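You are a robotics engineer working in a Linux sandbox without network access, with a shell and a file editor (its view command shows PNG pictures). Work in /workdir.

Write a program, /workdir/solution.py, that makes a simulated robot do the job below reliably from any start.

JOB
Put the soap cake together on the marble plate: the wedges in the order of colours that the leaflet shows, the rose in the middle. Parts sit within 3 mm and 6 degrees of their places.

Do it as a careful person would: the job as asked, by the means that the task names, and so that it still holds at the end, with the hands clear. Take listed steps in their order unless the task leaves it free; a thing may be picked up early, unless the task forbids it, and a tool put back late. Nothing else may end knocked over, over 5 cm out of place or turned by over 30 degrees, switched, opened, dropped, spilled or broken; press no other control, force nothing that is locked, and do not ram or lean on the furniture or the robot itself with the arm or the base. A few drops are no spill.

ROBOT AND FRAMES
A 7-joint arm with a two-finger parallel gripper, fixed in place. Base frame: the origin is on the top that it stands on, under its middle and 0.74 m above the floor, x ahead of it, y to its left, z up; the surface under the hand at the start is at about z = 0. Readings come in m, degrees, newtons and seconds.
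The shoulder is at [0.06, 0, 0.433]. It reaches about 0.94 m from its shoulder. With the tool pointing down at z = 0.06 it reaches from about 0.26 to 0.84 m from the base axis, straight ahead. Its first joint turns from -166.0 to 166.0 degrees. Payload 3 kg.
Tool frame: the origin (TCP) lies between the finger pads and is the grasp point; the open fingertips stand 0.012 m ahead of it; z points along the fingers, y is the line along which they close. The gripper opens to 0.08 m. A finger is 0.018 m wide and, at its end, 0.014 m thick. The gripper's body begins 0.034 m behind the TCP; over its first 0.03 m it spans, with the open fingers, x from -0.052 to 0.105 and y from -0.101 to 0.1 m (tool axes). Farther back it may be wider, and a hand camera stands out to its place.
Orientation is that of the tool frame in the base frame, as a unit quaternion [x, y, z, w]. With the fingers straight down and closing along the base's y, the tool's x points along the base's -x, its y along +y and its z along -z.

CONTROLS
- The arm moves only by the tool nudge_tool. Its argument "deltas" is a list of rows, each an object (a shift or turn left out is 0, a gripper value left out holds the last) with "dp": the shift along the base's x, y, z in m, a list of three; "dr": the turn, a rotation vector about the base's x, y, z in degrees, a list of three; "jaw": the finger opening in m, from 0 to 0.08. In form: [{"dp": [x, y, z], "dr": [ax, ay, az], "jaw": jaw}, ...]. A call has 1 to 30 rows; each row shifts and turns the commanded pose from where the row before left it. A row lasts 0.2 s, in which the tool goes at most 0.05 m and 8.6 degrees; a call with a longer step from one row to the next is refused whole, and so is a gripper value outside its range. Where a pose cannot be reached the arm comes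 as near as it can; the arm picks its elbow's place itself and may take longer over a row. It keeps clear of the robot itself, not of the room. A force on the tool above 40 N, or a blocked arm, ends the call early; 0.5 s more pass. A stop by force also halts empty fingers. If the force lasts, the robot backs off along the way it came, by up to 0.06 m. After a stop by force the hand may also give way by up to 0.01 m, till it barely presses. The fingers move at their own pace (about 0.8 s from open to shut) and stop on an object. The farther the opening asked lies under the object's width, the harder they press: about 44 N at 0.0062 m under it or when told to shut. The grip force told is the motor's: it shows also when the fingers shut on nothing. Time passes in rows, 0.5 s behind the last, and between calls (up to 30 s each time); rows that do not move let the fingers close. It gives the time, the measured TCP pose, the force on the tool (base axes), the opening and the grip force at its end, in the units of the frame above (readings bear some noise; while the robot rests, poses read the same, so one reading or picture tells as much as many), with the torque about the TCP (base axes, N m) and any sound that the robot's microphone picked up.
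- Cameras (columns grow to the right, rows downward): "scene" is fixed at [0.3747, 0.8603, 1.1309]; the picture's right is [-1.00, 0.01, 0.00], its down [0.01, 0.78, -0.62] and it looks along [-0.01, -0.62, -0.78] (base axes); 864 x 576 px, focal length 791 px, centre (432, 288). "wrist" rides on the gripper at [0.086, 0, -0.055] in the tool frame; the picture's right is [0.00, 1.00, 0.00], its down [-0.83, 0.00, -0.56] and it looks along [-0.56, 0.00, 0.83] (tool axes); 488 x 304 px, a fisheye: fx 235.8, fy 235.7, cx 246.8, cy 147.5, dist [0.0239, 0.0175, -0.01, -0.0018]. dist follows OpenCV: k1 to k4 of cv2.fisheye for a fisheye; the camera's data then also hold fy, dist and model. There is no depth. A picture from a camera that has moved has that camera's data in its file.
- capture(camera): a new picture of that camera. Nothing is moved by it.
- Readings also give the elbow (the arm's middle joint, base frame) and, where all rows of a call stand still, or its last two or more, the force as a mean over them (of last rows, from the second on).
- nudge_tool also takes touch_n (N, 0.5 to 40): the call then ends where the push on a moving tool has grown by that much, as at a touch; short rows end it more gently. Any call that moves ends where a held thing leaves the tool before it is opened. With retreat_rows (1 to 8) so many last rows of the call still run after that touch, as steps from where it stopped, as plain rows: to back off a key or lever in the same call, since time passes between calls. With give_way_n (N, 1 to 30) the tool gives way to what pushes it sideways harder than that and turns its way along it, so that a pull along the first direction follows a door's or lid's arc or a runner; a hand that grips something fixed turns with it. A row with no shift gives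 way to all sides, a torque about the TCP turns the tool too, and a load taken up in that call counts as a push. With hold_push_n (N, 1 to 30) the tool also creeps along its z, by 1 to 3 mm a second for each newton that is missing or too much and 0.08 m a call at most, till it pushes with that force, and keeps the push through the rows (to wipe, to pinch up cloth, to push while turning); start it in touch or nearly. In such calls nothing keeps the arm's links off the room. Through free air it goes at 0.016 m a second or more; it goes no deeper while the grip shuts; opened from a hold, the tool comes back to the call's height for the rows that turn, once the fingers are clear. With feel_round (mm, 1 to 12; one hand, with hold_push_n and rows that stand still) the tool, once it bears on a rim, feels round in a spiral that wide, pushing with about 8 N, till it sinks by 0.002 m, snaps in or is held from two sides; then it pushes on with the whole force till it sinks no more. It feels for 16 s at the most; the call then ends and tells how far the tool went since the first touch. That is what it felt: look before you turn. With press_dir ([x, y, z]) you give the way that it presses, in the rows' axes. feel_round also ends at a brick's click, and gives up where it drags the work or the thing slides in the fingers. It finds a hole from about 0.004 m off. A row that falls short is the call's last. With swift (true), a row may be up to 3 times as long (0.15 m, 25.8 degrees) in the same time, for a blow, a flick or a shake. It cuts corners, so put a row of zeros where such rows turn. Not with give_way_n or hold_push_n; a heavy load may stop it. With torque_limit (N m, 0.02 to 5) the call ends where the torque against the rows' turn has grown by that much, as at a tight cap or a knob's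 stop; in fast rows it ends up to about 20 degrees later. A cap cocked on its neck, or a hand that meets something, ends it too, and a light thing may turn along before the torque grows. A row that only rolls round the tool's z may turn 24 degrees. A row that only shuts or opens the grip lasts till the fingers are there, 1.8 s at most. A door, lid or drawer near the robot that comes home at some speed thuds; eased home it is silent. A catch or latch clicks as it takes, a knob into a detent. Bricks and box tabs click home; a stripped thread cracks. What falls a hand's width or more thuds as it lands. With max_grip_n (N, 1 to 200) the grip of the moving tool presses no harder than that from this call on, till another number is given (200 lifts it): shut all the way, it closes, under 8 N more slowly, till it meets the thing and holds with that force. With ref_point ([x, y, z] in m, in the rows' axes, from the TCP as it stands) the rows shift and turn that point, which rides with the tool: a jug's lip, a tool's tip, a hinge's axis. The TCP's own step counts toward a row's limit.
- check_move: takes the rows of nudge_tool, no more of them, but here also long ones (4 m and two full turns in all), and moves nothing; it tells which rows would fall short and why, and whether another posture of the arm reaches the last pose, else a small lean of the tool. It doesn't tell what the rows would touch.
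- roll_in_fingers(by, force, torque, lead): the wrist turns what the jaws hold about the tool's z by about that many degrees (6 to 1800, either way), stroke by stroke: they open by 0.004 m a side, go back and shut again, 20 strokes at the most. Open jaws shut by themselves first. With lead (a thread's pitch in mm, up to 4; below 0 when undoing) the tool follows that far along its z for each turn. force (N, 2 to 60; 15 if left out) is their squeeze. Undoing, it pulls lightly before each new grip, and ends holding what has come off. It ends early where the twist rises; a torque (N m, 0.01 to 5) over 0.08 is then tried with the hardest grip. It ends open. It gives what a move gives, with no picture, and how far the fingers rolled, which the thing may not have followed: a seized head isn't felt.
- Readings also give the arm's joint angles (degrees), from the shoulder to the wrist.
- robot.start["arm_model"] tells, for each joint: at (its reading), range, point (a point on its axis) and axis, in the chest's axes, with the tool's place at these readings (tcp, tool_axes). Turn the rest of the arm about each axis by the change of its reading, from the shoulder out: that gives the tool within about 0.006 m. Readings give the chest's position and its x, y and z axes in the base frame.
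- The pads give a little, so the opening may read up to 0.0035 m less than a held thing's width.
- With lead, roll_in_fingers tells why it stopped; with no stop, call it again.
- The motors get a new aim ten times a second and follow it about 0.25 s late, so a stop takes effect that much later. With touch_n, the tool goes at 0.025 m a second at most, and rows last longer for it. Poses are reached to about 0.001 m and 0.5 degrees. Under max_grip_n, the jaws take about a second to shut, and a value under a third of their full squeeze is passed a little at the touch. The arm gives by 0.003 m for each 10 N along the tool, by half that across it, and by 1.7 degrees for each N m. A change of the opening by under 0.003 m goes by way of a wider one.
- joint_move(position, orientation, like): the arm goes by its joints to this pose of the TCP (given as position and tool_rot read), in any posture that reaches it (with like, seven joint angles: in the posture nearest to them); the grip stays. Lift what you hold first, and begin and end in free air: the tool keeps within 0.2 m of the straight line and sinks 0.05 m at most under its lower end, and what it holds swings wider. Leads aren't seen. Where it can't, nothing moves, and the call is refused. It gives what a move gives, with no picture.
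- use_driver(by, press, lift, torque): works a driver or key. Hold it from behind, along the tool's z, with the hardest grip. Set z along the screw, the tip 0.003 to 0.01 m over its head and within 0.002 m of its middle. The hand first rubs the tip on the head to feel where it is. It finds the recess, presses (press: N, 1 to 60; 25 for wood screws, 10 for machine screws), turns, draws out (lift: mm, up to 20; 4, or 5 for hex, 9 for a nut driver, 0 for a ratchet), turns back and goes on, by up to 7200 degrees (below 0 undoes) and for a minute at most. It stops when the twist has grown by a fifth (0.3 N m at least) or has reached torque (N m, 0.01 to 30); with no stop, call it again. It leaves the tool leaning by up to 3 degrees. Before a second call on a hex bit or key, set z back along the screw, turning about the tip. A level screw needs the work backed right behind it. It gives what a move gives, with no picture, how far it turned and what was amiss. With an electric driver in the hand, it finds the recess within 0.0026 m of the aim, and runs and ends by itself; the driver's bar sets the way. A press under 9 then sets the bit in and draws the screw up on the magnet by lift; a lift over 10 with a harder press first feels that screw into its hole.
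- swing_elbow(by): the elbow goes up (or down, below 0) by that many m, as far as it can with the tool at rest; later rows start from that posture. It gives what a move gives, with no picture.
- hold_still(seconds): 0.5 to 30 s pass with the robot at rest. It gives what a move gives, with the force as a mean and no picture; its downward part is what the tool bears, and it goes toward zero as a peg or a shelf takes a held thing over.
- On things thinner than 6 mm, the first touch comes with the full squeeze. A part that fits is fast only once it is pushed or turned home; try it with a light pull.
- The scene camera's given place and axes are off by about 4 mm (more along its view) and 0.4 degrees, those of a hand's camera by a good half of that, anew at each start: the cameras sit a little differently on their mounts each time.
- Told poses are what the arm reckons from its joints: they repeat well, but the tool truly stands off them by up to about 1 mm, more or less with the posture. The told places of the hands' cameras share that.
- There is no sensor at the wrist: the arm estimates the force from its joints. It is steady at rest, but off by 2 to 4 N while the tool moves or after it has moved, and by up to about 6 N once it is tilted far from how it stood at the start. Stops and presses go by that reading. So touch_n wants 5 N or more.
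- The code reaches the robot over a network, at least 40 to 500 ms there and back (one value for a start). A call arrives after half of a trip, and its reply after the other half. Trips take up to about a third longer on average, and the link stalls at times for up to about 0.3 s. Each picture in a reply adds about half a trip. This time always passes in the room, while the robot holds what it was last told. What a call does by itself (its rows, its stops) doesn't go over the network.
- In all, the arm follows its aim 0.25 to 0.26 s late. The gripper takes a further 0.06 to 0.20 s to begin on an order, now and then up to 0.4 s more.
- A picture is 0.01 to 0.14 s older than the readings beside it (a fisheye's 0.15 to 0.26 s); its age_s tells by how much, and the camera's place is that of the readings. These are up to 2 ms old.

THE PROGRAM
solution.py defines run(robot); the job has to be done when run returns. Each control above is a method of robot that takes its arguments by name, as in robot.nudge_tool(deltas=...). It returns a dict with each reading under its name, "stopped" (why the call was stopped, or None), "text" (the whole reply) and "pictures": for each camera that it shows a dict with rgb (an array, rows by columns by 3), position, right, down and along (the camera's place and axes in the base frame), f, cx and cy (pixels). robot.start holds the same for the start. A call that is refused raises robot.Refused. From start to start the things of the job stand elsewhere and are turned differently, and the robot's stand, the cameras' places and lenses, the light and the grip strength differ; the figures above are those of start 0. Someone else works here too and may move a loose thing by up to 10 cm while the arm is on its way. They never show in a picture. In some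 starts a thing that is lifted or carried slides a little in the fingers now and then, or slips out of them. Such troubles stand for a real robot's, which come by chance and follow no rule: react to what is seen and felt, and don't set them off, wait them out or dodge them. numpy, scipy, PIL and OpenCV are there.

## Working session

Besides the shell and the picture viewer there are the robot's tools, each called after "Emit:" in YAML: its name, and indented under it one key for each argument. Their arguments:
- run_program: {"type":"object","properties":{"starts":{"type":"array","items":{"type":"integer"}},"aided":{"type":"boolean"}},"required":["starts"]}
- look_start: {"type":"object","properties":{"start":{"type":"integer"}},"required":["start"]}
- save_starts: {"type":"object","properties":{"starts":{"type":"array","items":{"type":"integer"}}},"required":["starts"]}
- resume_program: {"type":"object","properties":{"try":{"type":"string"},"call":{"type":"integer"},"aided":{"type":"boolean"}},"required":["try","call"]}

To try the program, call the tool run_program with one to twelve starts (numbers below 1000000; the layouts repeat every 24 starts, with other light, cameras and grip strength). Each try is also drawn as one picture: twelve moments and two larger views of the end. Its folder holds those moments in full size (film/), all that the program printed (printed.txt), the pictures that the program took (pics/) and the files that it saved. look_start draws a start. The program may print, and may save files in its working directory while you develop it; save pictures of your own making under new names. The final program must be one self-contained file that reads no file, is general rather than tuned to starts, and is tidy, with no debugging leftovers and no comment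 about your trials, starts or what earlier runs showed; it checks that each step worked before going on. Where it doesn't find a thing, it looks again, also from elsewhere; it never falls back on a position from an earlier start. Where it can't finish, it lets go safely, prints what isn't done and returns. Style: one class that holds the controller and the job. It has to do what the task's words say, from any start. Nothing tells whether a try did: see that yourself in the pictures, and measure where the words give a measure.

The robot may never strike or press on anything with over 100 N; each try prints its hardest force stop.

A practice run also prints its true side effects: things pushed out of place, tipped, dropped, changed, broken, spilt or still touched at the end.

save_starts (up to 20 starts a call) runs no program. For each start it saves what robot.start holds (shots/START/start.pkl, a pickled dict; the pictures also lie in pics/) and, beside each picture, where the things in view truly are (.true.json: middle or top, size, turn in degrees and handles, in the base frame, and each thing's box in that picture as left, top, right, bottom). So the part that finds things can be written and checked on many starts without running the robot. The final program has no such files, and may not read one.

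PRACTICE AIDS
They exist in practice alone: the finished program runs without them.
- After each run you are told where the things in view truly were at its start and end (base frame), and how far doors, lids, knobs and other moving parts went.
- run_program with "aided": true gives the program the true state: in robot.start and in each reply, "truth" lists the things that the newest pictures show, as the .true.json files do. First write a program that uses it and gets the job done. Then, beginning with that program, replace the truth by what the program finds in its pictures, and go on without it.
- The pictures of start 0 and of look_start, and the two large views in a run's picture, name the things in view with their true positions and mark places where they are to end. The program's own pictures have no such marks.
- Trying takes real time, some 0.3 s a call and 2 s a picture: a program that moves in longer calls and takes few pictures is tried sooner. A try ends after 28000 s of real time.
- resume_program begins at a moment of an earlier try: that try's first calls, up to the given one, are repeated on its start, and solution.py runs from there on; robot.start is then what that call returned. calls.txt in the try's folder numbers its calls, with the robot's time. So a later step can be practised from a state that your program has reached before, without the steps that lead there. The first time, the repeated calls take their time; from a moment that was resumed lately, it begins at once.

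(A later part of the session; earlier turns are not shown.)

View /workdir/v/a.png

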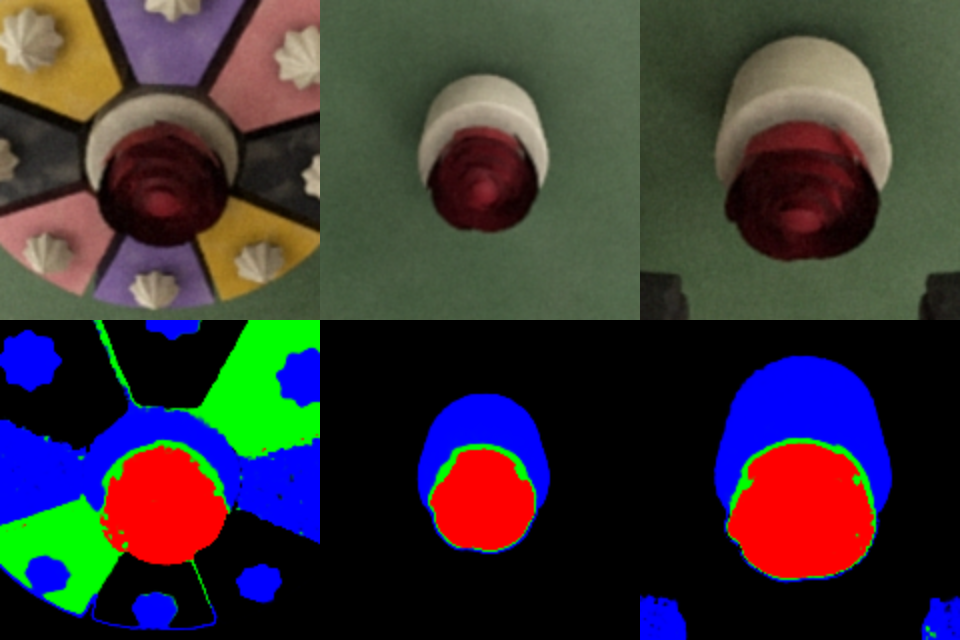

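```bash
cd /workdir && ls && wc -l src/* && cat src/a_head.py
```

```text
__pycache__
bench.py
build.sh
data.py
e1.py
ed.py
explib.py
final.py
g1.py
g2.py
kin0.py
m10.npy
mont.py
o1.txt
o2.txt
off1.py
off2.py
off3.py
off4.py
old_final.py
pics
replay.py
runs
shots
slides.py
solution.py
src
st3.pkl
start0
t1.py
t10.py
t11.py
t12.py
t13.py
t14.py
t15.py
t16.py
t17.py
t18.py
t19.py
t2.py
t20.py
t21.py
t22.py
t3.py
t4.py
t5.py
t6.py
t7.py
t8.py
t9.py
v
vis0.py
  433 src/a_head.py
   45 src/b_class.py
  110 src/c_kin.py
  486 src/d_see.py
  154 src/e_plan.py
   72 src/f_move.py
  297 src/g_job.py
   75 src/z_dev.py
 1672 total
"""Puts the soap cake together on the marble plate, as the leaflet shows it.

Things are found by fitting their shapes to the pictures: roughly in the scene camera, finely in
the wrist camera. Poses are 4 x 4 matrices in the base frame; lengths are in m, angles in degrees.
"""
import itertools
from types import SimpleNamespace as Record

import cv2
import numpy as np
from scipy.linalg import block_diag
from scipy.spatial import ConvexHull
from scipy.spatial.distance import cdist
from scipy.spatial.transform import Rotation

COLOURS = ("pink", "purple", "yellow", "black")
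COUNTS = dict({colour: 2 for colour in COLOURS}, rose=1)

# Each tint is a stretch in the plane of log(red / green) and log(blue / green), with grey at 0.
TINTS = {
    "table": ((-0.17, -0.17), (-0.32, -0.32)),
    "grey": ((-0.01, 0.03), (0.06, -0.14)),
    "pink": ((0.23, 0.02), (0.58, 0.06)),
    "purple": ((0.09, 0.20), (0.28, 0.62)),
    "yellow": ((0.08, -0.46), (0.30, -1.60)),
    "rose": ((0.85, 0.10), (2.00, 0.40)),
}
TABLE_TINT = -0.21

# The parts. A wedge's x axis points from its narrow face to its round one.
WEDGE_OUTLINE = np.array([(-0.024, 0.009), (-0.024, -0.009)]
                         + [(0.024 - 0.0051 * t * t, 0.027 * t) for t in np.linspace(-1, 1, 10)])
WEDGE_TOP = 0.044
DOLLOP = (0.0078, 0.0)
PLATE_FLOOR = 0.016
RIB_TOP = 0.024
POCKET_RADIUS = 0.052

# The leaflet, and places on it as (right of its middle, up from its lower edge).
LEAFLET_SIZE = (0.42, 0.30)
LEAFLET_LEAN = 30.0
LEAFLET_DEPTH = 0.20
LEAFLET_FOOT = 0.003
PLAN_VIEW = (0.1505, 0.0625)
FINISHED_VIEW = (0.05, 0.075)
STEP_ICONS = ((-0.016, 0.255), (0.085, 0.255), (0.187, 0.256), (-0.116, 0.124))

# The robot's own body. Boxes are (x, y, z) ranges: the hand's in the tool frame.
HAND_BOXES = (
    ((-0.022, 0.022), (-0.102, 0.102), (-0.060, -0.034)),
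    ((-0.032, 0.032), (-0.104, 0.104), (-0.125, -0.060)),
    ((-0.052, -0.020), (-0.020, 0.020), (-0.080, -0.034)),
    ((0.068, 0.105), (-0.018, 0.018), (-0.080, -0.034)),
    ((0.020, 0.070), (-0.008, 0.008), (-0.105, -0.058)),
)
MOUNT_BOX = ((-0.20, 0.15), (-0.135, 0.21), (0.07, 0.10))
COLUMNS = ((0.06, 0.0, 0.075, 0.10, 0.36), (0.0, 0.0, 0.09, 0.0, 0.17), (-0.15, 0.165, 0.04, 0.10, 1.0))

# The first six joints of postures to start from, the first joint counted from the way to the work.
POSTURES = ((0, 30, 0, 110, 0, 50), (-80, 50, 65, 150, -55, 60), (80, 50, -65, 150, 55, 60),
            (-40, 20, 30, 160, -110, 10), (40, 20, -30, 160, 110, 10))

# How far a fit may move a thing: standard deviations of its shift (m) and its turn (rad).
RESTING = (0.02, 0.02, 0.0004, 0.002, 0.002, 0.3)
ROUND = (0.02, 0.02, 0.0006, 0.002, 0.002, 1e-6)
LEANING = (0.02, 0.02, 0.002, 0.005, 0.005, 0.1)
LOOSE = (0.005, 0.005, 0.005, 0.1, 0.1, 0.1)
SLIDING = (0.003, 0.0001, 0.003, 0.002, 0.06, 0.002)
SEATED = (0.0004, 0.0004, 0.0002, 0.002, 0.002, 0.01)
FIXED = (1e-6,) * 6
WIDE_SEARCH = (10, 8, 6, 4, 2, 2)
WRIST_RANGE = 0.42

# Handling.
GRIP_FORCE = 15.0
TOUCH_FORCE = 10.0
FINGER_ROOM = 0.006
HOVER_HEIGHT = 0.095
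CLUTTER_HEIGHT = 0.075

# The job gives up after so many steps, or failed steps, in which no further part got into its seat.
MOST_STEPS = 60
MOST_TROUBLES = 10


class Trouble(Exception):
    """A step did not work; the job looks again and goes on from what it then finds."""


def pose(position=(0, 0, 0), turn=(0, 0, 0)):
    """Poses from positions and rotation vectors."""
    position, turn = np.broadcast_arrays(np.asarray(position, float), np.asarray(turn, float))
    result = np.zeros(position.shape[:-1] + (4, 4))
    matrices = Rotation.from_rotvec(np.radians(turn).reshape(-1, 3)).as_matrix()
    result[..., :3, :3] = matrices.reshape(position.shape + (3,))
    result[..., :3, 3] = position
    result[..., 3, 3] = 1
    return result


def standing(x, y, yaw, z=0.0):
    """Upright poses."""
    x, y, yaw, z = np.broadcast_arrays(x, y, yaw, z)
    return pose(np.stack([x, y, z], -1), np.multiply.outer(yaw, (0, 0, 1)))


def grid(*axes):
    """All combinations of the axes' values, as one flat array for each axis."""
    return [values.ravel() for values in np.meshgrid(*axes, indexing="ij")]


def carried(poses, points):
    """Points given in the frames of the poses, in the base frame."""
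    return points @ np.swapaxes(poses[..., :3, :3], -1, -2) + poses[..., None, :3, 3]


def unit(vectors):
    return vectors / (np.linalg.norm(vectors, axis=-1, keepdims=True) + 1e-12)


def turn_between(start, end):
    """The rotation vector, about the base's axes, that takes one pose's axes to another's."""
    turn = end[..., :3, :3] @ np.swapaxes(start[..., :3, :3], -1, -2)
    return Rotation.from_matrix(turn).as_rotvec(degrees=True)


def distance(first, second):
    return np.linalg.norm(first[..., :3, 3] - second[..., :3, 3], axis=-1)


def angle_between(first, second):
    return np.linalg.norm(turn_between(first, second), axis=-1)


def shifted(poses, by):
    """Poses moved along the base's axes."""
    return pose(by) @ poses


def approach(tools):
    """The way from above the clutter down to each pose of the tool, midway between its z and the plumb line."""
    way = tools[..., :3, 2] - (0, 0, 1)
    way = way - tools[..., :3, 1] * (way * tools[..., :3, 1]).sum(-1, keepdims=True)
    return way * HOVER_HEIGHT / np.maximum(-way[..., 2:], 0.5)


def tilt(poses):
    return np.degrees(np.arccos(np.clip(poses[..., 2, 2], -1, 1)))


def heading(poses):
    return np.degrees(np.arctan2(poses[..., 1, 0], poses[..., 0, 0]))


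def circle(radius, count, centre=(0, 0)):
    angles = np.arange(count) * 2 * np.pi / count
    return radius * np.stack([np.cos(angles), np.sin(angles)], 1) + centre


def at_height(outline, z):
    return np.column_stack([outline, np.full(len(outline), z)])


def spread(length, step):
    """Evenly spread shares of a length, about a step apart."""
    count = max(1, round(length / step))
    return (np.arange(count) + 0.5) / count


def box_points(box, step):
    """Points on the faces of a box."""
    axes = [np.linspace(low, high, int(np.ceil((high - low) / step)) + 1) for low, high in box]
    points = np.stack(grid(*axes), 1)
    return points[np.isclose(points[:, :, None], np.array(box)).any((1, 2))]


def finger_boxes(gap):
    side = gap / 2
    boxes = [((-0.009, 0.009), (side, side + 0.015), (-0.011, 0.012)),
             ((-0.011, 0.011), (side + 0.002, side + 0.028), (-0.036, -0.011))]
    return boxes + [(x, (-y[1], -y[0]), z) for x, y, z in boxes]


def solid(rings, paints, step, creases=()):
    """Samples of the faces and edges of a convex solid that is stacked from outlines.

    rings are (outline, height) from the bottom up; paints name the bands between them and the top.
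    An edge sample has the normals of its two faces; creases lists the rings that show as lines
    even where they are no part of the silhouette.
    """
    rings = [at_height(outline, z) for outline, z in rings]
    ahead = [np.roll(ring, -1, 0) - ring for ring in rings]
    up = np.tile((0.0, 0.0, 1.0), (len(rings[0]), 1))
    normals = [-up] + [unit(np.cross(a + b, high - low))
                       for low, high, a, b in zip(rings, rings[1:], ahead, ahead[1:])] + [up]
    faces, edges = [], []
    for level, ring in enumerate(rings):
        for i, (corner, side) in enumerate(zip(ring, ahead[level])):
            length = np.linalg.norm(side)
            below, above = normals[level][i], normals[level + 1][i]
            edges += [(corner + t * side, unit(side), below, above, level in creases)
                      for t in spread(length, step / 2)]
            if level + 1 < len(rings):
                rise = rings[level + 1][i] - corner
                height = np.linalg.norm(rise)
                edges += [(corner + t * rise, unit(rise), normals[level + 1][i - 1], above, False)
                          for t in spread(height, step / 2)]
                cells = list(itertools.product(spread(length, step), spread(height, step)))
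                faces += [(corner + s * side + t * rise, above * length * height / len(cells), paints[level])
                          for s, t in cells]
    for ring, normal in ((rings[0], -up[0]), (rings[-1], up[0])):
        outline = ring[:, :2].astype(np.float32)
        axes = [low + spread(high - low, step) * (high - low) for low, high in zip(outline.min(0), outline.max(0))]
        inside = [p for p in zip(*grid(*axes)) if cv2.pointPolygonTest(outline, p, False) > 0]
        faces += [((*p, ring[0, 2]), normal * cv2.contourArea(outline) / len(inside), paints[-1]) for p in inside]
    return Record(corners=np.vstack(rings), faces=faces, edges=edges)


def shape(body, crown, radius, grips=(), rests=((0, 0, -1),)):
    """A thing's shape: the body gives the edges to fit; rests are the ways down when it lies still."""
    solids = [body] + crown
    corners = np.vstack([s.corners for s in solids])
    points, areas, paints = (np.array(column) for column in zip(*sum((s.faces for s in solids), [])))
    edges = [np.array(column) for column in zip(*body.edges)]
    middle = np.array([0, 0, corners[:, 2].max() * 0.4])
    lying = []
    for down in unit(np.array(rests, float)):
        turn = Rotation.align_vectors([(0, 0, -1)], [down])[0]
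        x, y, _ = turn.apply(middle)
        lying.append(pose((-x, -y, (corners @ down).max()), turn.as_rotvec(degrees=True)))
    cloud = np.vstack([corners, edges[0], points])
    cloud = cloud[np.unique(np.round(cloud / 0.006), axis=0, return_index=True)[1]]
    return Record(solids=solids, corners=corners, points=points, areas=areas, paints=paints, edges=edges,
                  middle=middle, radius=radius, rests=np.array(lying), cloud=cloud,
                  grips=[np.concatenate(column) for column in zip(*grips)])


def grips_across(outline, heights, price=0.0, steepest=180, square=()):
    """Ways to close the fingers across a prism: the tool's poses in its frame, the openings, the costs.

    heights are those of the fingertips. A grip costs more the more the prism would slide out of it
    or twist in it. The square ones, at the given angles, serve to set the part into its seat.
    """
    rim = np.vstack([a + np.outer(spread(np.linalg.norm(b - a), 0.0004), b - a)
                     for a, b in zip(outline, np.roll(outline, -1, 0))])
    tips, levels = grid(np.arange(-steepest, steepest + 1, 10), heights)
    lifts = levels + 0.012 * np.abs(np.cos(np.radians(tips))) + 0.009 * np.abs(np.sin(np.radians(tips)))
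    middle = (rim.min(0) + rim.max(0)) / 2
    poses, openings, costs, fitting = [], [], [], []
    for angle, offset in zip(*grid(np.arange(0, 360, 7.5), np.arange(-6, 7) * 0.002)):
        frame = standing(*middle, angle - 90) @ pose(turn=(0, 180, 0))
        across, along = ((rim - middle) @ frame[:2, :2] - (offset, 0)).T
        on_pad, near_pad = np.abs(across) < 0.005, np.abs(across) < 0.009
        low, high = along[on_pad].min(), along[on_pad].max()
        slide = max(along[near_pad].max() - high, low - along[near_pad].min()) / 0.004
        first, second = (across[on_pad & (np.abs(along - end) < 0.0003)] for end in (low, high))
        twist = max(first.min() - second.max(), second.min() - first.max(), 0) / (high - low)
        opening = 2 * (np.abs(along - (low + high) / 2).max() + FINGER_ROOM)
        if slide < 0.2 and twist < 0.15 and opening < 0.08:
            poses.append(frame @ pose(np.outer(lifts, (0, 0, -1)) + (offset, (low + high) / 2, 0), np.outer(tips, (0, 1, 0))))
            openings.append(np.full(len(tips), opening))
            costs.append(price + 3 * slide + 3 * twist + 40 * abs(offset) + 20 * np.abs(levels - heights[0]))
            fitting.append((tips == 0) & (levels >= heights[0]) & (offset == 0) & (angle in square))
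    return [np.concatenate(column) for column in (poses, openings, costs, fitting)]


def wedge_shape():
    body = solid([(WEDGE_OUTLINE, z) for z in (0, 0.015, 0.0217, WEDGE_TOP)],
                 ("body", "cream", "body", "body"), 0.005, creases=(1, 2, 3))
    dollop = solid([(circle(r, 8, DOLLOP), z) for r, z in ((0.0105, WEDGE_TOP), (0.009, 0.049), (0.002, 0.058))],
                   ("cream",) * 3, 0.005)
    grips = [grips_across(WEDGE_OUTLINE, (0.020, 0.029, 0.010, 0.002), square=(0, 180)),
             grips_across(circle(0.009, 24, DOLLOP), (WEDGE_TOP + 0.002,), price=0.8, steepest=40,
                          square=range(0, 360, 15))]
    return shape(body, [dollop], 0.027, grips,
                 ((0, 0, -1), (-0.387, 0.922, 0), (-0.387, -0.922, 0), (1, 0, 0), (-1, 0, 0), (-0.45, 0, 0.9)))


def rose_shape():
    body = solid([(circle(r, 36), z) for r, z in ((0.025, 0.008), (0.026, 0.010), (0.026, 0.044), (0.0245, 0.0465))],
                 ("cream",) * 4, 0.006)
    bloom = solid([(circle(r, 12), z) for r, z in ((0.017, 0.0465), (0.0205, 0.058), (0.0205, 0.069))],
                  ("body",) * 3, 0.005)
    peg = solid([(circle(0.013, 8), z) for z in (0, 0.008)], ("cream",) * 2, 0.02)
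    peg.faces = []
    grips = [grips_across(circle(0.0205, 48), (0.050,), steepest=50, square=range(0, 360, 15)),
             grips_across(circle(0.026, 48), (0.030, 0.020, 0.012))]
    return shape(body, [bloom, peg], 0.026, grips, ((0, 0, -1), (1, 0, 0), (0, 0, 1)))


def plate_shape():
    body = solid([(circle(0.0957, 96), z) for z in (0, 0.0154)], ("marble",) * 2, 0.012)
    ribs = solid([(circle(0.083, 48), z) for z in (PLATE_FLOOR, RIB_TOP)], ("marble",) * 2, 0.02)
    ribs.faces = []
    return shape(body, [ribs], 0.096)


def on_leaflet(spots):
    """Places on the leaflet's face in its frame, whose origin is the middle of its lower edge."""
    across, up = np.moveaxis(np.asarray(spots, float), -1, 0)
    lean = np.radians(LEAFLET_LEAN)
    return np.stack([across, up * np.sin(lean), up * np.cos(lean)], -1)


def leaflet_shape():
    width, height = LEAFLET_SIZE
    corners = on_leaflet([(-width / 2, 0), (width / 2, 0), (width / 2, height), (-width / 2, height)])
    normal = unit(np.cross(corners[1] - corners[0], corners[2] - corners[1]))
    edges = [(a + t * (b - a), unit(b - a), normal, -normal, False)
             for a, b in zip(corners, np.roll(corners, -1, 0)) for t in spread(np.linalg.norm(b - a), 0.01)]
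    face = on_leaflet(np.stack(grid(np.linspace(-width / 2, width / 2, 29), np.linspace(0, height, 21)), 1))
    rim = face[np.abs(face[:, 0]) > width / 2 - 0.001]
    stand = [rim + t * (rim * (1, 0, 0) + (0, LEAFLET_DEPTH, 0) - rim) for t in (0.25, 0.5, 0.75, 1)]
    tiles = [on_leaflet(np.stack(grid((u, u + width / 6), (v, v + height / 3)), 1))
             for u, v in zip(*grid(np.arange(-3, 3) * width / 6, np.arange(3) * height / 3))]
    tiles = [Record(corners=np.vstack([tile, tile - 0.003 * normal])) for tile in tiles]
    return Record(solids=tiles, edges=[np.array(column) for column in zip(*edges)], cloud=np.vstack([face] + stand))


def tint_maps(rgb, balance):
    """For each tint, how likely each pixel is to have it; balance is the table's colour."""
    image = np.log(cv2.GaussianBlur(rgb, (0, 0), 0.7) + 6) - np.log(balance + 6)
    u, v = (image[..., channel] - image[..., 1] + TABLE_TINT for channel in (0, 2))
    misses = []
    for (u0, v0), (u1, v1) in TINTS.values():
        du, dv = u1 - u0, v1 - v0
        share = np.clip(((u - u0) * du + (v - v0) * dv) / (du * du + dv * dv), 0, 1)
        misses.append(np.hypot(u - u0 - share * du, v - v0 - share * dv))
    odds = np.exp((np.min(misses, 0) - misses) / 0.025)
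    maps = dict(zip(TINTS, (odds / odds.sum(0)).astype(np.float32)))
    small = cv2.resize(np.dstack([maps["table"] * image[..., 1], maps["table"]]).astype(np.float32), None,
                       fx=0.125, fy=0.125, interpolation=cv2.INTER_AREA)
    light = cv2.resize(cv2.GaussianBlur(small, (0, 0), 4), u.shape[::-1])
    bright = np.clip((image[..., 1] - light[..., 0] / (light[..., 1] + 0.02) + 0.25) / 0.4, 0, 1).astype(np.float32)
    maps.update(black=maps["grey"] * (1 - bright), white=maps["grey"] * bright, plate=1 - maps["table"])
    return maps


def told_pose(picture):
    axes = Rotation.from_matrix(np.column_stack([picture["right"], picture["down"], picture["along"]]))
    return pose(picture["position"], axes.as_rotvec(degrees=True))


def camera_pose(view):
    return view.told @ view.mount.pose


def project(view, points):
    """Pixels of points."""
    camera = camera_pose(view)
    x, y, z = np.moveaxis((points - camera[:3, 3]) @ camera[:3, :3], -1, 0)
    if view.distortion is None:
        scale = 1 / np.maximum(z, 0.02)
    else:
        off_axis = np.hypot(x, y) + 1e-9
        angle = np.minimum(np.arctan2(off_axis, z), 1.5)
        scale = angle * np.polyval([*view.distortion[::-1], 1], angle * angle) / off_axis
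    return np.stack([x * scale, y * scale], -1) * view.focal + view.centre


def look_up(image, pixels):
    """An image's values at the nearest pixels; 0 outside it."""
    column, row = np.moveaxis(np.rint(pixels).astype(int), -1, 0)
    height, width = image.shape
    inside = (column >= 0) & (column < width) & (row >= 0) & (row < height)
    return image[np.clip(row, 0, height - 1), np.clip(column, 0, width - 1)] * inside


def blend(image, pixels):
    """An image's values between its pixels, for a two-dimensional array of them."""
    return cv2.remap(image, pixels.astype(np.float32), None, cv2.INTER_LINEAR, borderMode=cv2.BORDER_REPLICATE)


def in_sight(view, depths, points):
    """Which points lie in the picture and in front of what the depth map holds."""
    away = np.linalg.norm(points - camera_pose(view)[:3, 3], axis=-1)
    return look_up(depths, project(view, points)) > away


def cover(view, depths, pieces):
    """Draws convex pieces, each given by its corners, into a depth map at their nearest depth."""
    eye = camera_pose(view)[:3, 3]
    layer = np.full_like(depths, 9.0)
    ranked = [(np.linalg.norm(corners - eye, axis=1).min(), corners) for corners in pieces]
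    for depth, corners in sorted(ranked, key=lambda entry: -entry[0]):
        pixels = project(view, corners)
        if (np.abs(pixels - view.centre) < view.centre + 30).all(1).any():
            hull = cv2.convexHull(np.rint(pixels).astype(np.int32))
            cv2.fillConvexPoly(layer, hull, float(depth))
            cv2.polylines(layer, [hull], True, float(depth), 3)
    return np.minimum(depths, layer)


def pixel_rays(view):
    """The direction in which each pixel looks, in the camera's axes."""
    rows, columns = np.indices(view.rgb.shape[:2])
    flat = (np.dstack([columns, rows]) - view.centre) / view.focal
    off_axis = np.linalg.norm(flat, axis=-1, keepdims=True)
    angle = np.arctan(off_axis)
    if view.distortion is not None:
        angles = np.linspace(0, 1.4, 100)
        angle = np.interp(off_axis, angles * np.polyval([*view.distortion[::-1], 1], angles * angles), angles)
    return np.dstack([unit(flat) * np.sin(angle), np.cos(angle)]).astype(np.float32)


def depth_map(view, pieces):
    """The depth map of convex pieces, found ray by ray."""
    camera = camera_pose(view)
    depths = np.full(view.rgb.shape[:2], 9.0, np.float32)
    for corners in pieces:
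        inside = cover(view, np.full_like(depths, 9.0), [corners]) < 9
        corners = (corners - camera[:3, 3]) @ camera[:3, :3]
        planes = ConvexHull(corners).equations
        planes = np.unique(planes[planes[:, 3] > 0].round(6), axis=0).astype(np.float32)
        entries = planes[:, 3] / np.maximum(-view.rays[inside] @ planes[:, :3].T, 1e-6)
        farthest = np.linalg.norm(corners, axis=1).max()
        depths[inside] = np.minimum(depths[inside], np.minimum(entries.max(1, initial=0), farthest))
    return depths


def edge_offsets(image, pixels, normals, reach):
    """How far along each normal the nearest strong edge lies, in pixels, and how strong it is."""
    steps = np.arange(-reach - 1.5, reach + 1.6, 0.5)
    lines = pixels[:, None] + steps[:, None] * normals[:, None]
    profiles = sum(blend(image, lines + side * normals[:, None, ::-1] * (1, -1)) for side in (-1, 0, 1)) / 3
    slopes = np.linalg.norm(profiles[:, 2:] - profiles[:, :-2], axis=-1)
    steps = steps[1:-1]
    peaks = np.zeros_like(slopes)
    peaks[:, 1:-1] = slopes[:, 1:-1] * (slopes[:, 1:-1] >= np.maximum(slopes[:, 2:], slopes[:, :-2]))
    best = np.argmax(peaks * np.exp(-(steps / reach) ** 2), 1)
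    strength = peaks[np.arange(len(best)), best]
    weights = np.maximum(slopes - 0.6 * strength[:, None], 0) * (np.abs(steps - steps[best, None]) < 1.6)
    return (weights * steps).sum(1) / (weights.sum(1) + 1e-9), strength
```

```bash
cd /workdir && cat src/b_class.py src/c_kin.py
```

```text
class SoapCake:
    """The controller and the job."""

    def __init__(self, robot):
        self.robot = robot
        self.model = robot.start["arm_model"]
        self.chest = np.array(robot.start["chest position"])
        self.shoulder = self.chest + self.model["point"][0]
        self.limits = np.array(self.model["range"])
        wedge = wedge_shape()
        self.shapes = dict({colour: wedge for colour in COLOURS},
                           rose=rose_shape(), plate=plate_shape(), leaflet=leaflet_shape())
        self.seats = np.concatenate([standing(0, 0, np.arange(8) * 45.0) @ pose((POCKET_RADIUS, 0, PLATE_FLOOR)),
                                     [pose((0, 0, PLATE_FLOOR))]])
        self.random = np.random.default_rng(0)
        self.table_colour = {}
        self.table = None
        self.overview = None
        self.leaflet = None
        self.plate = None
        self.parts = []
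        self.held = None
        self.ring = None
        self.steps = None
        self.lost = set()
        self.phantoms = []
        self.failures = []
        self.calibrated = False
        self.plate_measured = False
        self.inspected = False
        self.verified = False
        self.note(robot.start)
        self.mounts = {"scene": Record(pose=np.eye(4)),
                       "wrist": Record(pose=np.linalg.inv(self.tool) @ told_pose(robot.start["pictures"]["wrist"]))}

    def note(self, reply):
        """Keeps the readings of a reply."""
        self.tool = pose(reply["position"], Rotation.from_quat(reply["tool_rot"]).as_rotvec(degrees=True))
        self.joints = np.array(reply["joint angles"])
        self.gap = reply["finger_gap"]
        if self.held is not None:
            self.held.pose = self.tool @ self.held.in_hand
        return reply

    # ------------------------------------------------------------------ the arm's geometry

    def forward(self, joints):
        """For rows of joint angles: the tool's poses, and a point on each joint's axis with its direction."""
        frames = np.tile(np.eye(4), (len(joints), 1, 1))
        points, axes = [], []
        for angles, at, point, axis in zip(joints.T, self.model["at"], self.chest + self.model["point"],
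                                           unit(np.array(self.model["axis"]))):
            points.append(frames[:, :3, :3] @ point + frames[:, :3, 3])
            axes.append(frames[:, :3, :3] @ axis)
            frames = frames @ pose(point, np.outer(angles - at, axis)) @ pose(-point)
        turn = Rotation.from_matrix(np.transpose(self.model["tool_axes"])).as_rotvec(degrees=True)
        return frames @ pose(self.chest + self.model["tcp"], turn), np.stack(points, 1), np.stack(axes, 1)

    def arm_balls(self, joints):
        """Centres and radii of balls that enclose the arm, from the wrist to the upper arm."""
        tools, points, axes = self.forward(joints)
        tip, along, wrist, elbow = tools[:, :3, 3], tools[:, :3, 2], points[:, 4], points[:, 3]
        balls = [(tip - back * along, 0.052) for back in (0.15, 0.20, 0.25)]
        balls += [(carried(tools, np.array([[0.02, -0.055, -0.135]]))[:, 0], 0.04), (wrist, 0.062)]
        balls += [(wrist - back * axes[:, 4] + side * axes[:, 5], 0.055)
                  for back, side in ((0, -0.035), (0, 0.07), (0.06, 0.07), (0.12, 0.065), (0.18, 0.045))]
        balls += [(wrist - back * axes[:, 4], 0.07) for back in (0.24, 0.32)]
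        balls += [(elbow, 0.11)] + [(self.shoulder + up * axes[:, 2], 0.09) for up in (0.22, 0.12, 0.0)]
        return np.stack([centre for centre, _ in balls], 1), np.array([radius for _, radius in balls])

    def solve(self, tools, seeds):
        """Joint angles near the seeds that bring the tool to the poses, and which of them get it there."""
        joints = np.array(seeds, float)
        low, high = self.limits[:, 0] + 4, self.limits[:, 1] - 4
        for _ in range(50):
            reached, points, axes = self.forward(joints)
            miss = np.hstack([tools[:, :3, 3] - reached[:, :3, 3], 0.2 * np.radians(turn_between(reached, tools))])
            if np.abs(miss).max() < 1e-4:
                break
            freedom = np.clip(np.minimum(joints - low, high - joints) / 15, 0.1, 1)[..., None]
            slopes = np.concatenate([np.cross(axes, reached[:, None, :3, 3] - points), 0.2 * axes], 2) * freedom
            normal = np.swapaxes(slopes, 1, 2) @ slopes + 5e-5 * np.eye(6)
            step = np.degrees(freedom * slopes @ np.linalg.solve(normal, miss[..., None]))[..., 0]
            joints = np.clip(joints + step / np.maximum(1, np.abs(step).max(1, keepdims=True) / 20), low, high)
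        return joints, np.linalg.norm(miss, axis=1) < 7e-4

    def reach_left(self, tools):
        """How much farther the arm could stretch at each pose of the tool."""
        bent = np.zeros((30, 7))
        bent[:, 3] = np.linspace(self.limits[3, 0], 60, 30)
        frames, points, _ = self.forward(bent)
        length = np.linalg.norm(points[:, 4] - self.shoulder, axis=1).max()
        wrist = (points[0, 4] - frames[0, :3, 3]) @ frames[0, :3, :3]
        shoulder = np.einsum("ni,nij->nj", self.shoulder - tools[:, :3, 3], tools[:, :3, :3])
        return length - np.hypot(np.hypot(*shoulder[:, :2].T) - np.hypot(*wrist[:2]), shoulder[:, 2] - wrist[2])

    def azimuth(self, poses):
        return np.degrees(np.arctan2(poses[..., 1, 3] - self.shoulder[1], poses[..., 0, 3] - self.shoulder[0]))

    # ------------------------------------------------------------------ keeping clear

    def obstacles(self, *unwanted):
        """What the robot must not touch: points with the room to leave round them, and walls."""
        clouds = [(np.vstack([at_height(circle(radius, 20, (x, y)), z) for z in np.arange(low, high, 0.025)]), 0.008)
                  for x, y, radius, low, high in COLUMNS]
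        own = len(clouds[0][0]) + len(clouds[1][0])
        clouds += [(box_points(MOUNT_BOX, 0.015), 0.006)]
        for thing in self.things():
            if thing is not self.held and all(thing is not other for other in unwanted):
                measured, guessed = (0.004, 0.014) if thing is self.leaflet else (0.0005, 0.003)
                clouds.append((carried(thing.pose, self.shapes[thing.kind].cloud), measured if thing.measured else guessed))
        walls, offsets = self.walls()
        return Record(points=np.vstack([points for points, _ in clouds]), own=own, walls=walls, wall_offsets=offsets,
                      room=np.concatenate([np.full(len(points), room) for points, room in clouds]))

    def walls(self):
        """Inward normals and offsets of the walls that may stand behind the leaflet and at the table's near end."""
        if self.leaflet is None:
            return np.zeros((0, 2)), np.zeros(0)
        along = unit(self.leaflet.pose[:2, 0])
        sides = np.roll(self.table, -1, 0) - self.table
        lengths = (sides @ along) * (np.abs(unit(sides) @ along) > 0.99)
        if np.abs(lengths).max() > 0.3:
            along = unit((sides * lengths[:, None]).sum(0))
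        forward = along[::-1] * (1, -1)
        back = min((self.table @ forward).min(), self.leaflet.pose[:2, 3] @ forward - LEAFLET_DEPTH + 0.01)
        along = along * np.sign((self.table @ along).min() + (self.table @ along).max())
        return np.array([forward, along]), np.array([back - 0.01, min((self.table @ along).min(), -0.27) - 0.03])

    def hand_room(self, tools, gaps, obstacles, floor=0.003, load=None):
        """The room that is left round the hand, and round a box that it carries, at each pose of the tool."""
        gaps = np.broadcast_to(gaps, len(tools))
        boxes = list(HAND_BOXES) + ([] if load is None else [load])
        corners = carried(tools, np.vstack([box_points(box, 1) for box in boxes + finger_boxes(gaps.max())]))
        room = corners[..., 2].min(1) - floor
        room = np.minimum(room, (corners[..., :2] @ obstacles.walls.T - obstacles.wall_offsets).min((1, 2), initial=1))
        which, near = np.nonzero(cdist(tools[:, :3, 3] - 0.05 * tools[:, :3, 2], obstacles.points) < 0.16)
        local = np.einsum("ni,nij->nj", obstacles.points[near] - tools[which, :3, 3], tools[which, :3, :3])
        beside = np.column_stack([local[:, 0], np.abs(local[:, 1]) - gaps[which] / 2, local[:, 2]])
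        left = np.full(len(local), 1.0)
        for points, group in ((local, boxes), (beside, finger_boxes(0)[:2])):
            for box in np.array(group):
                left = np.minimum(left, np.maximum(box[:, 0] - points, points - box[:, 1]).max(1))
        np.minimum.at(room, which, left - obstacles.room[near])
        return room

    def arm_room(self, joints, obstacles):
        """The room that is left round the arm in each posture."""
        centres, radii = self.arm_balls(joints)
        left = (cdist(centres.reshape(-1, 3), obstacles.points) - obstacles.room).reshape(*centres.shape[:2], -1)
        left[:, -5:, :obstacles.own] = 1
        walls = (centres[..., :2] @ obstacles.walls.T - obstacles.wall_offsets).min(2, initial=1)
        return (np.minimum(np.minimum(left.min(2), walls), centres[..., 2] - 0.005) - radii).min(1)
```

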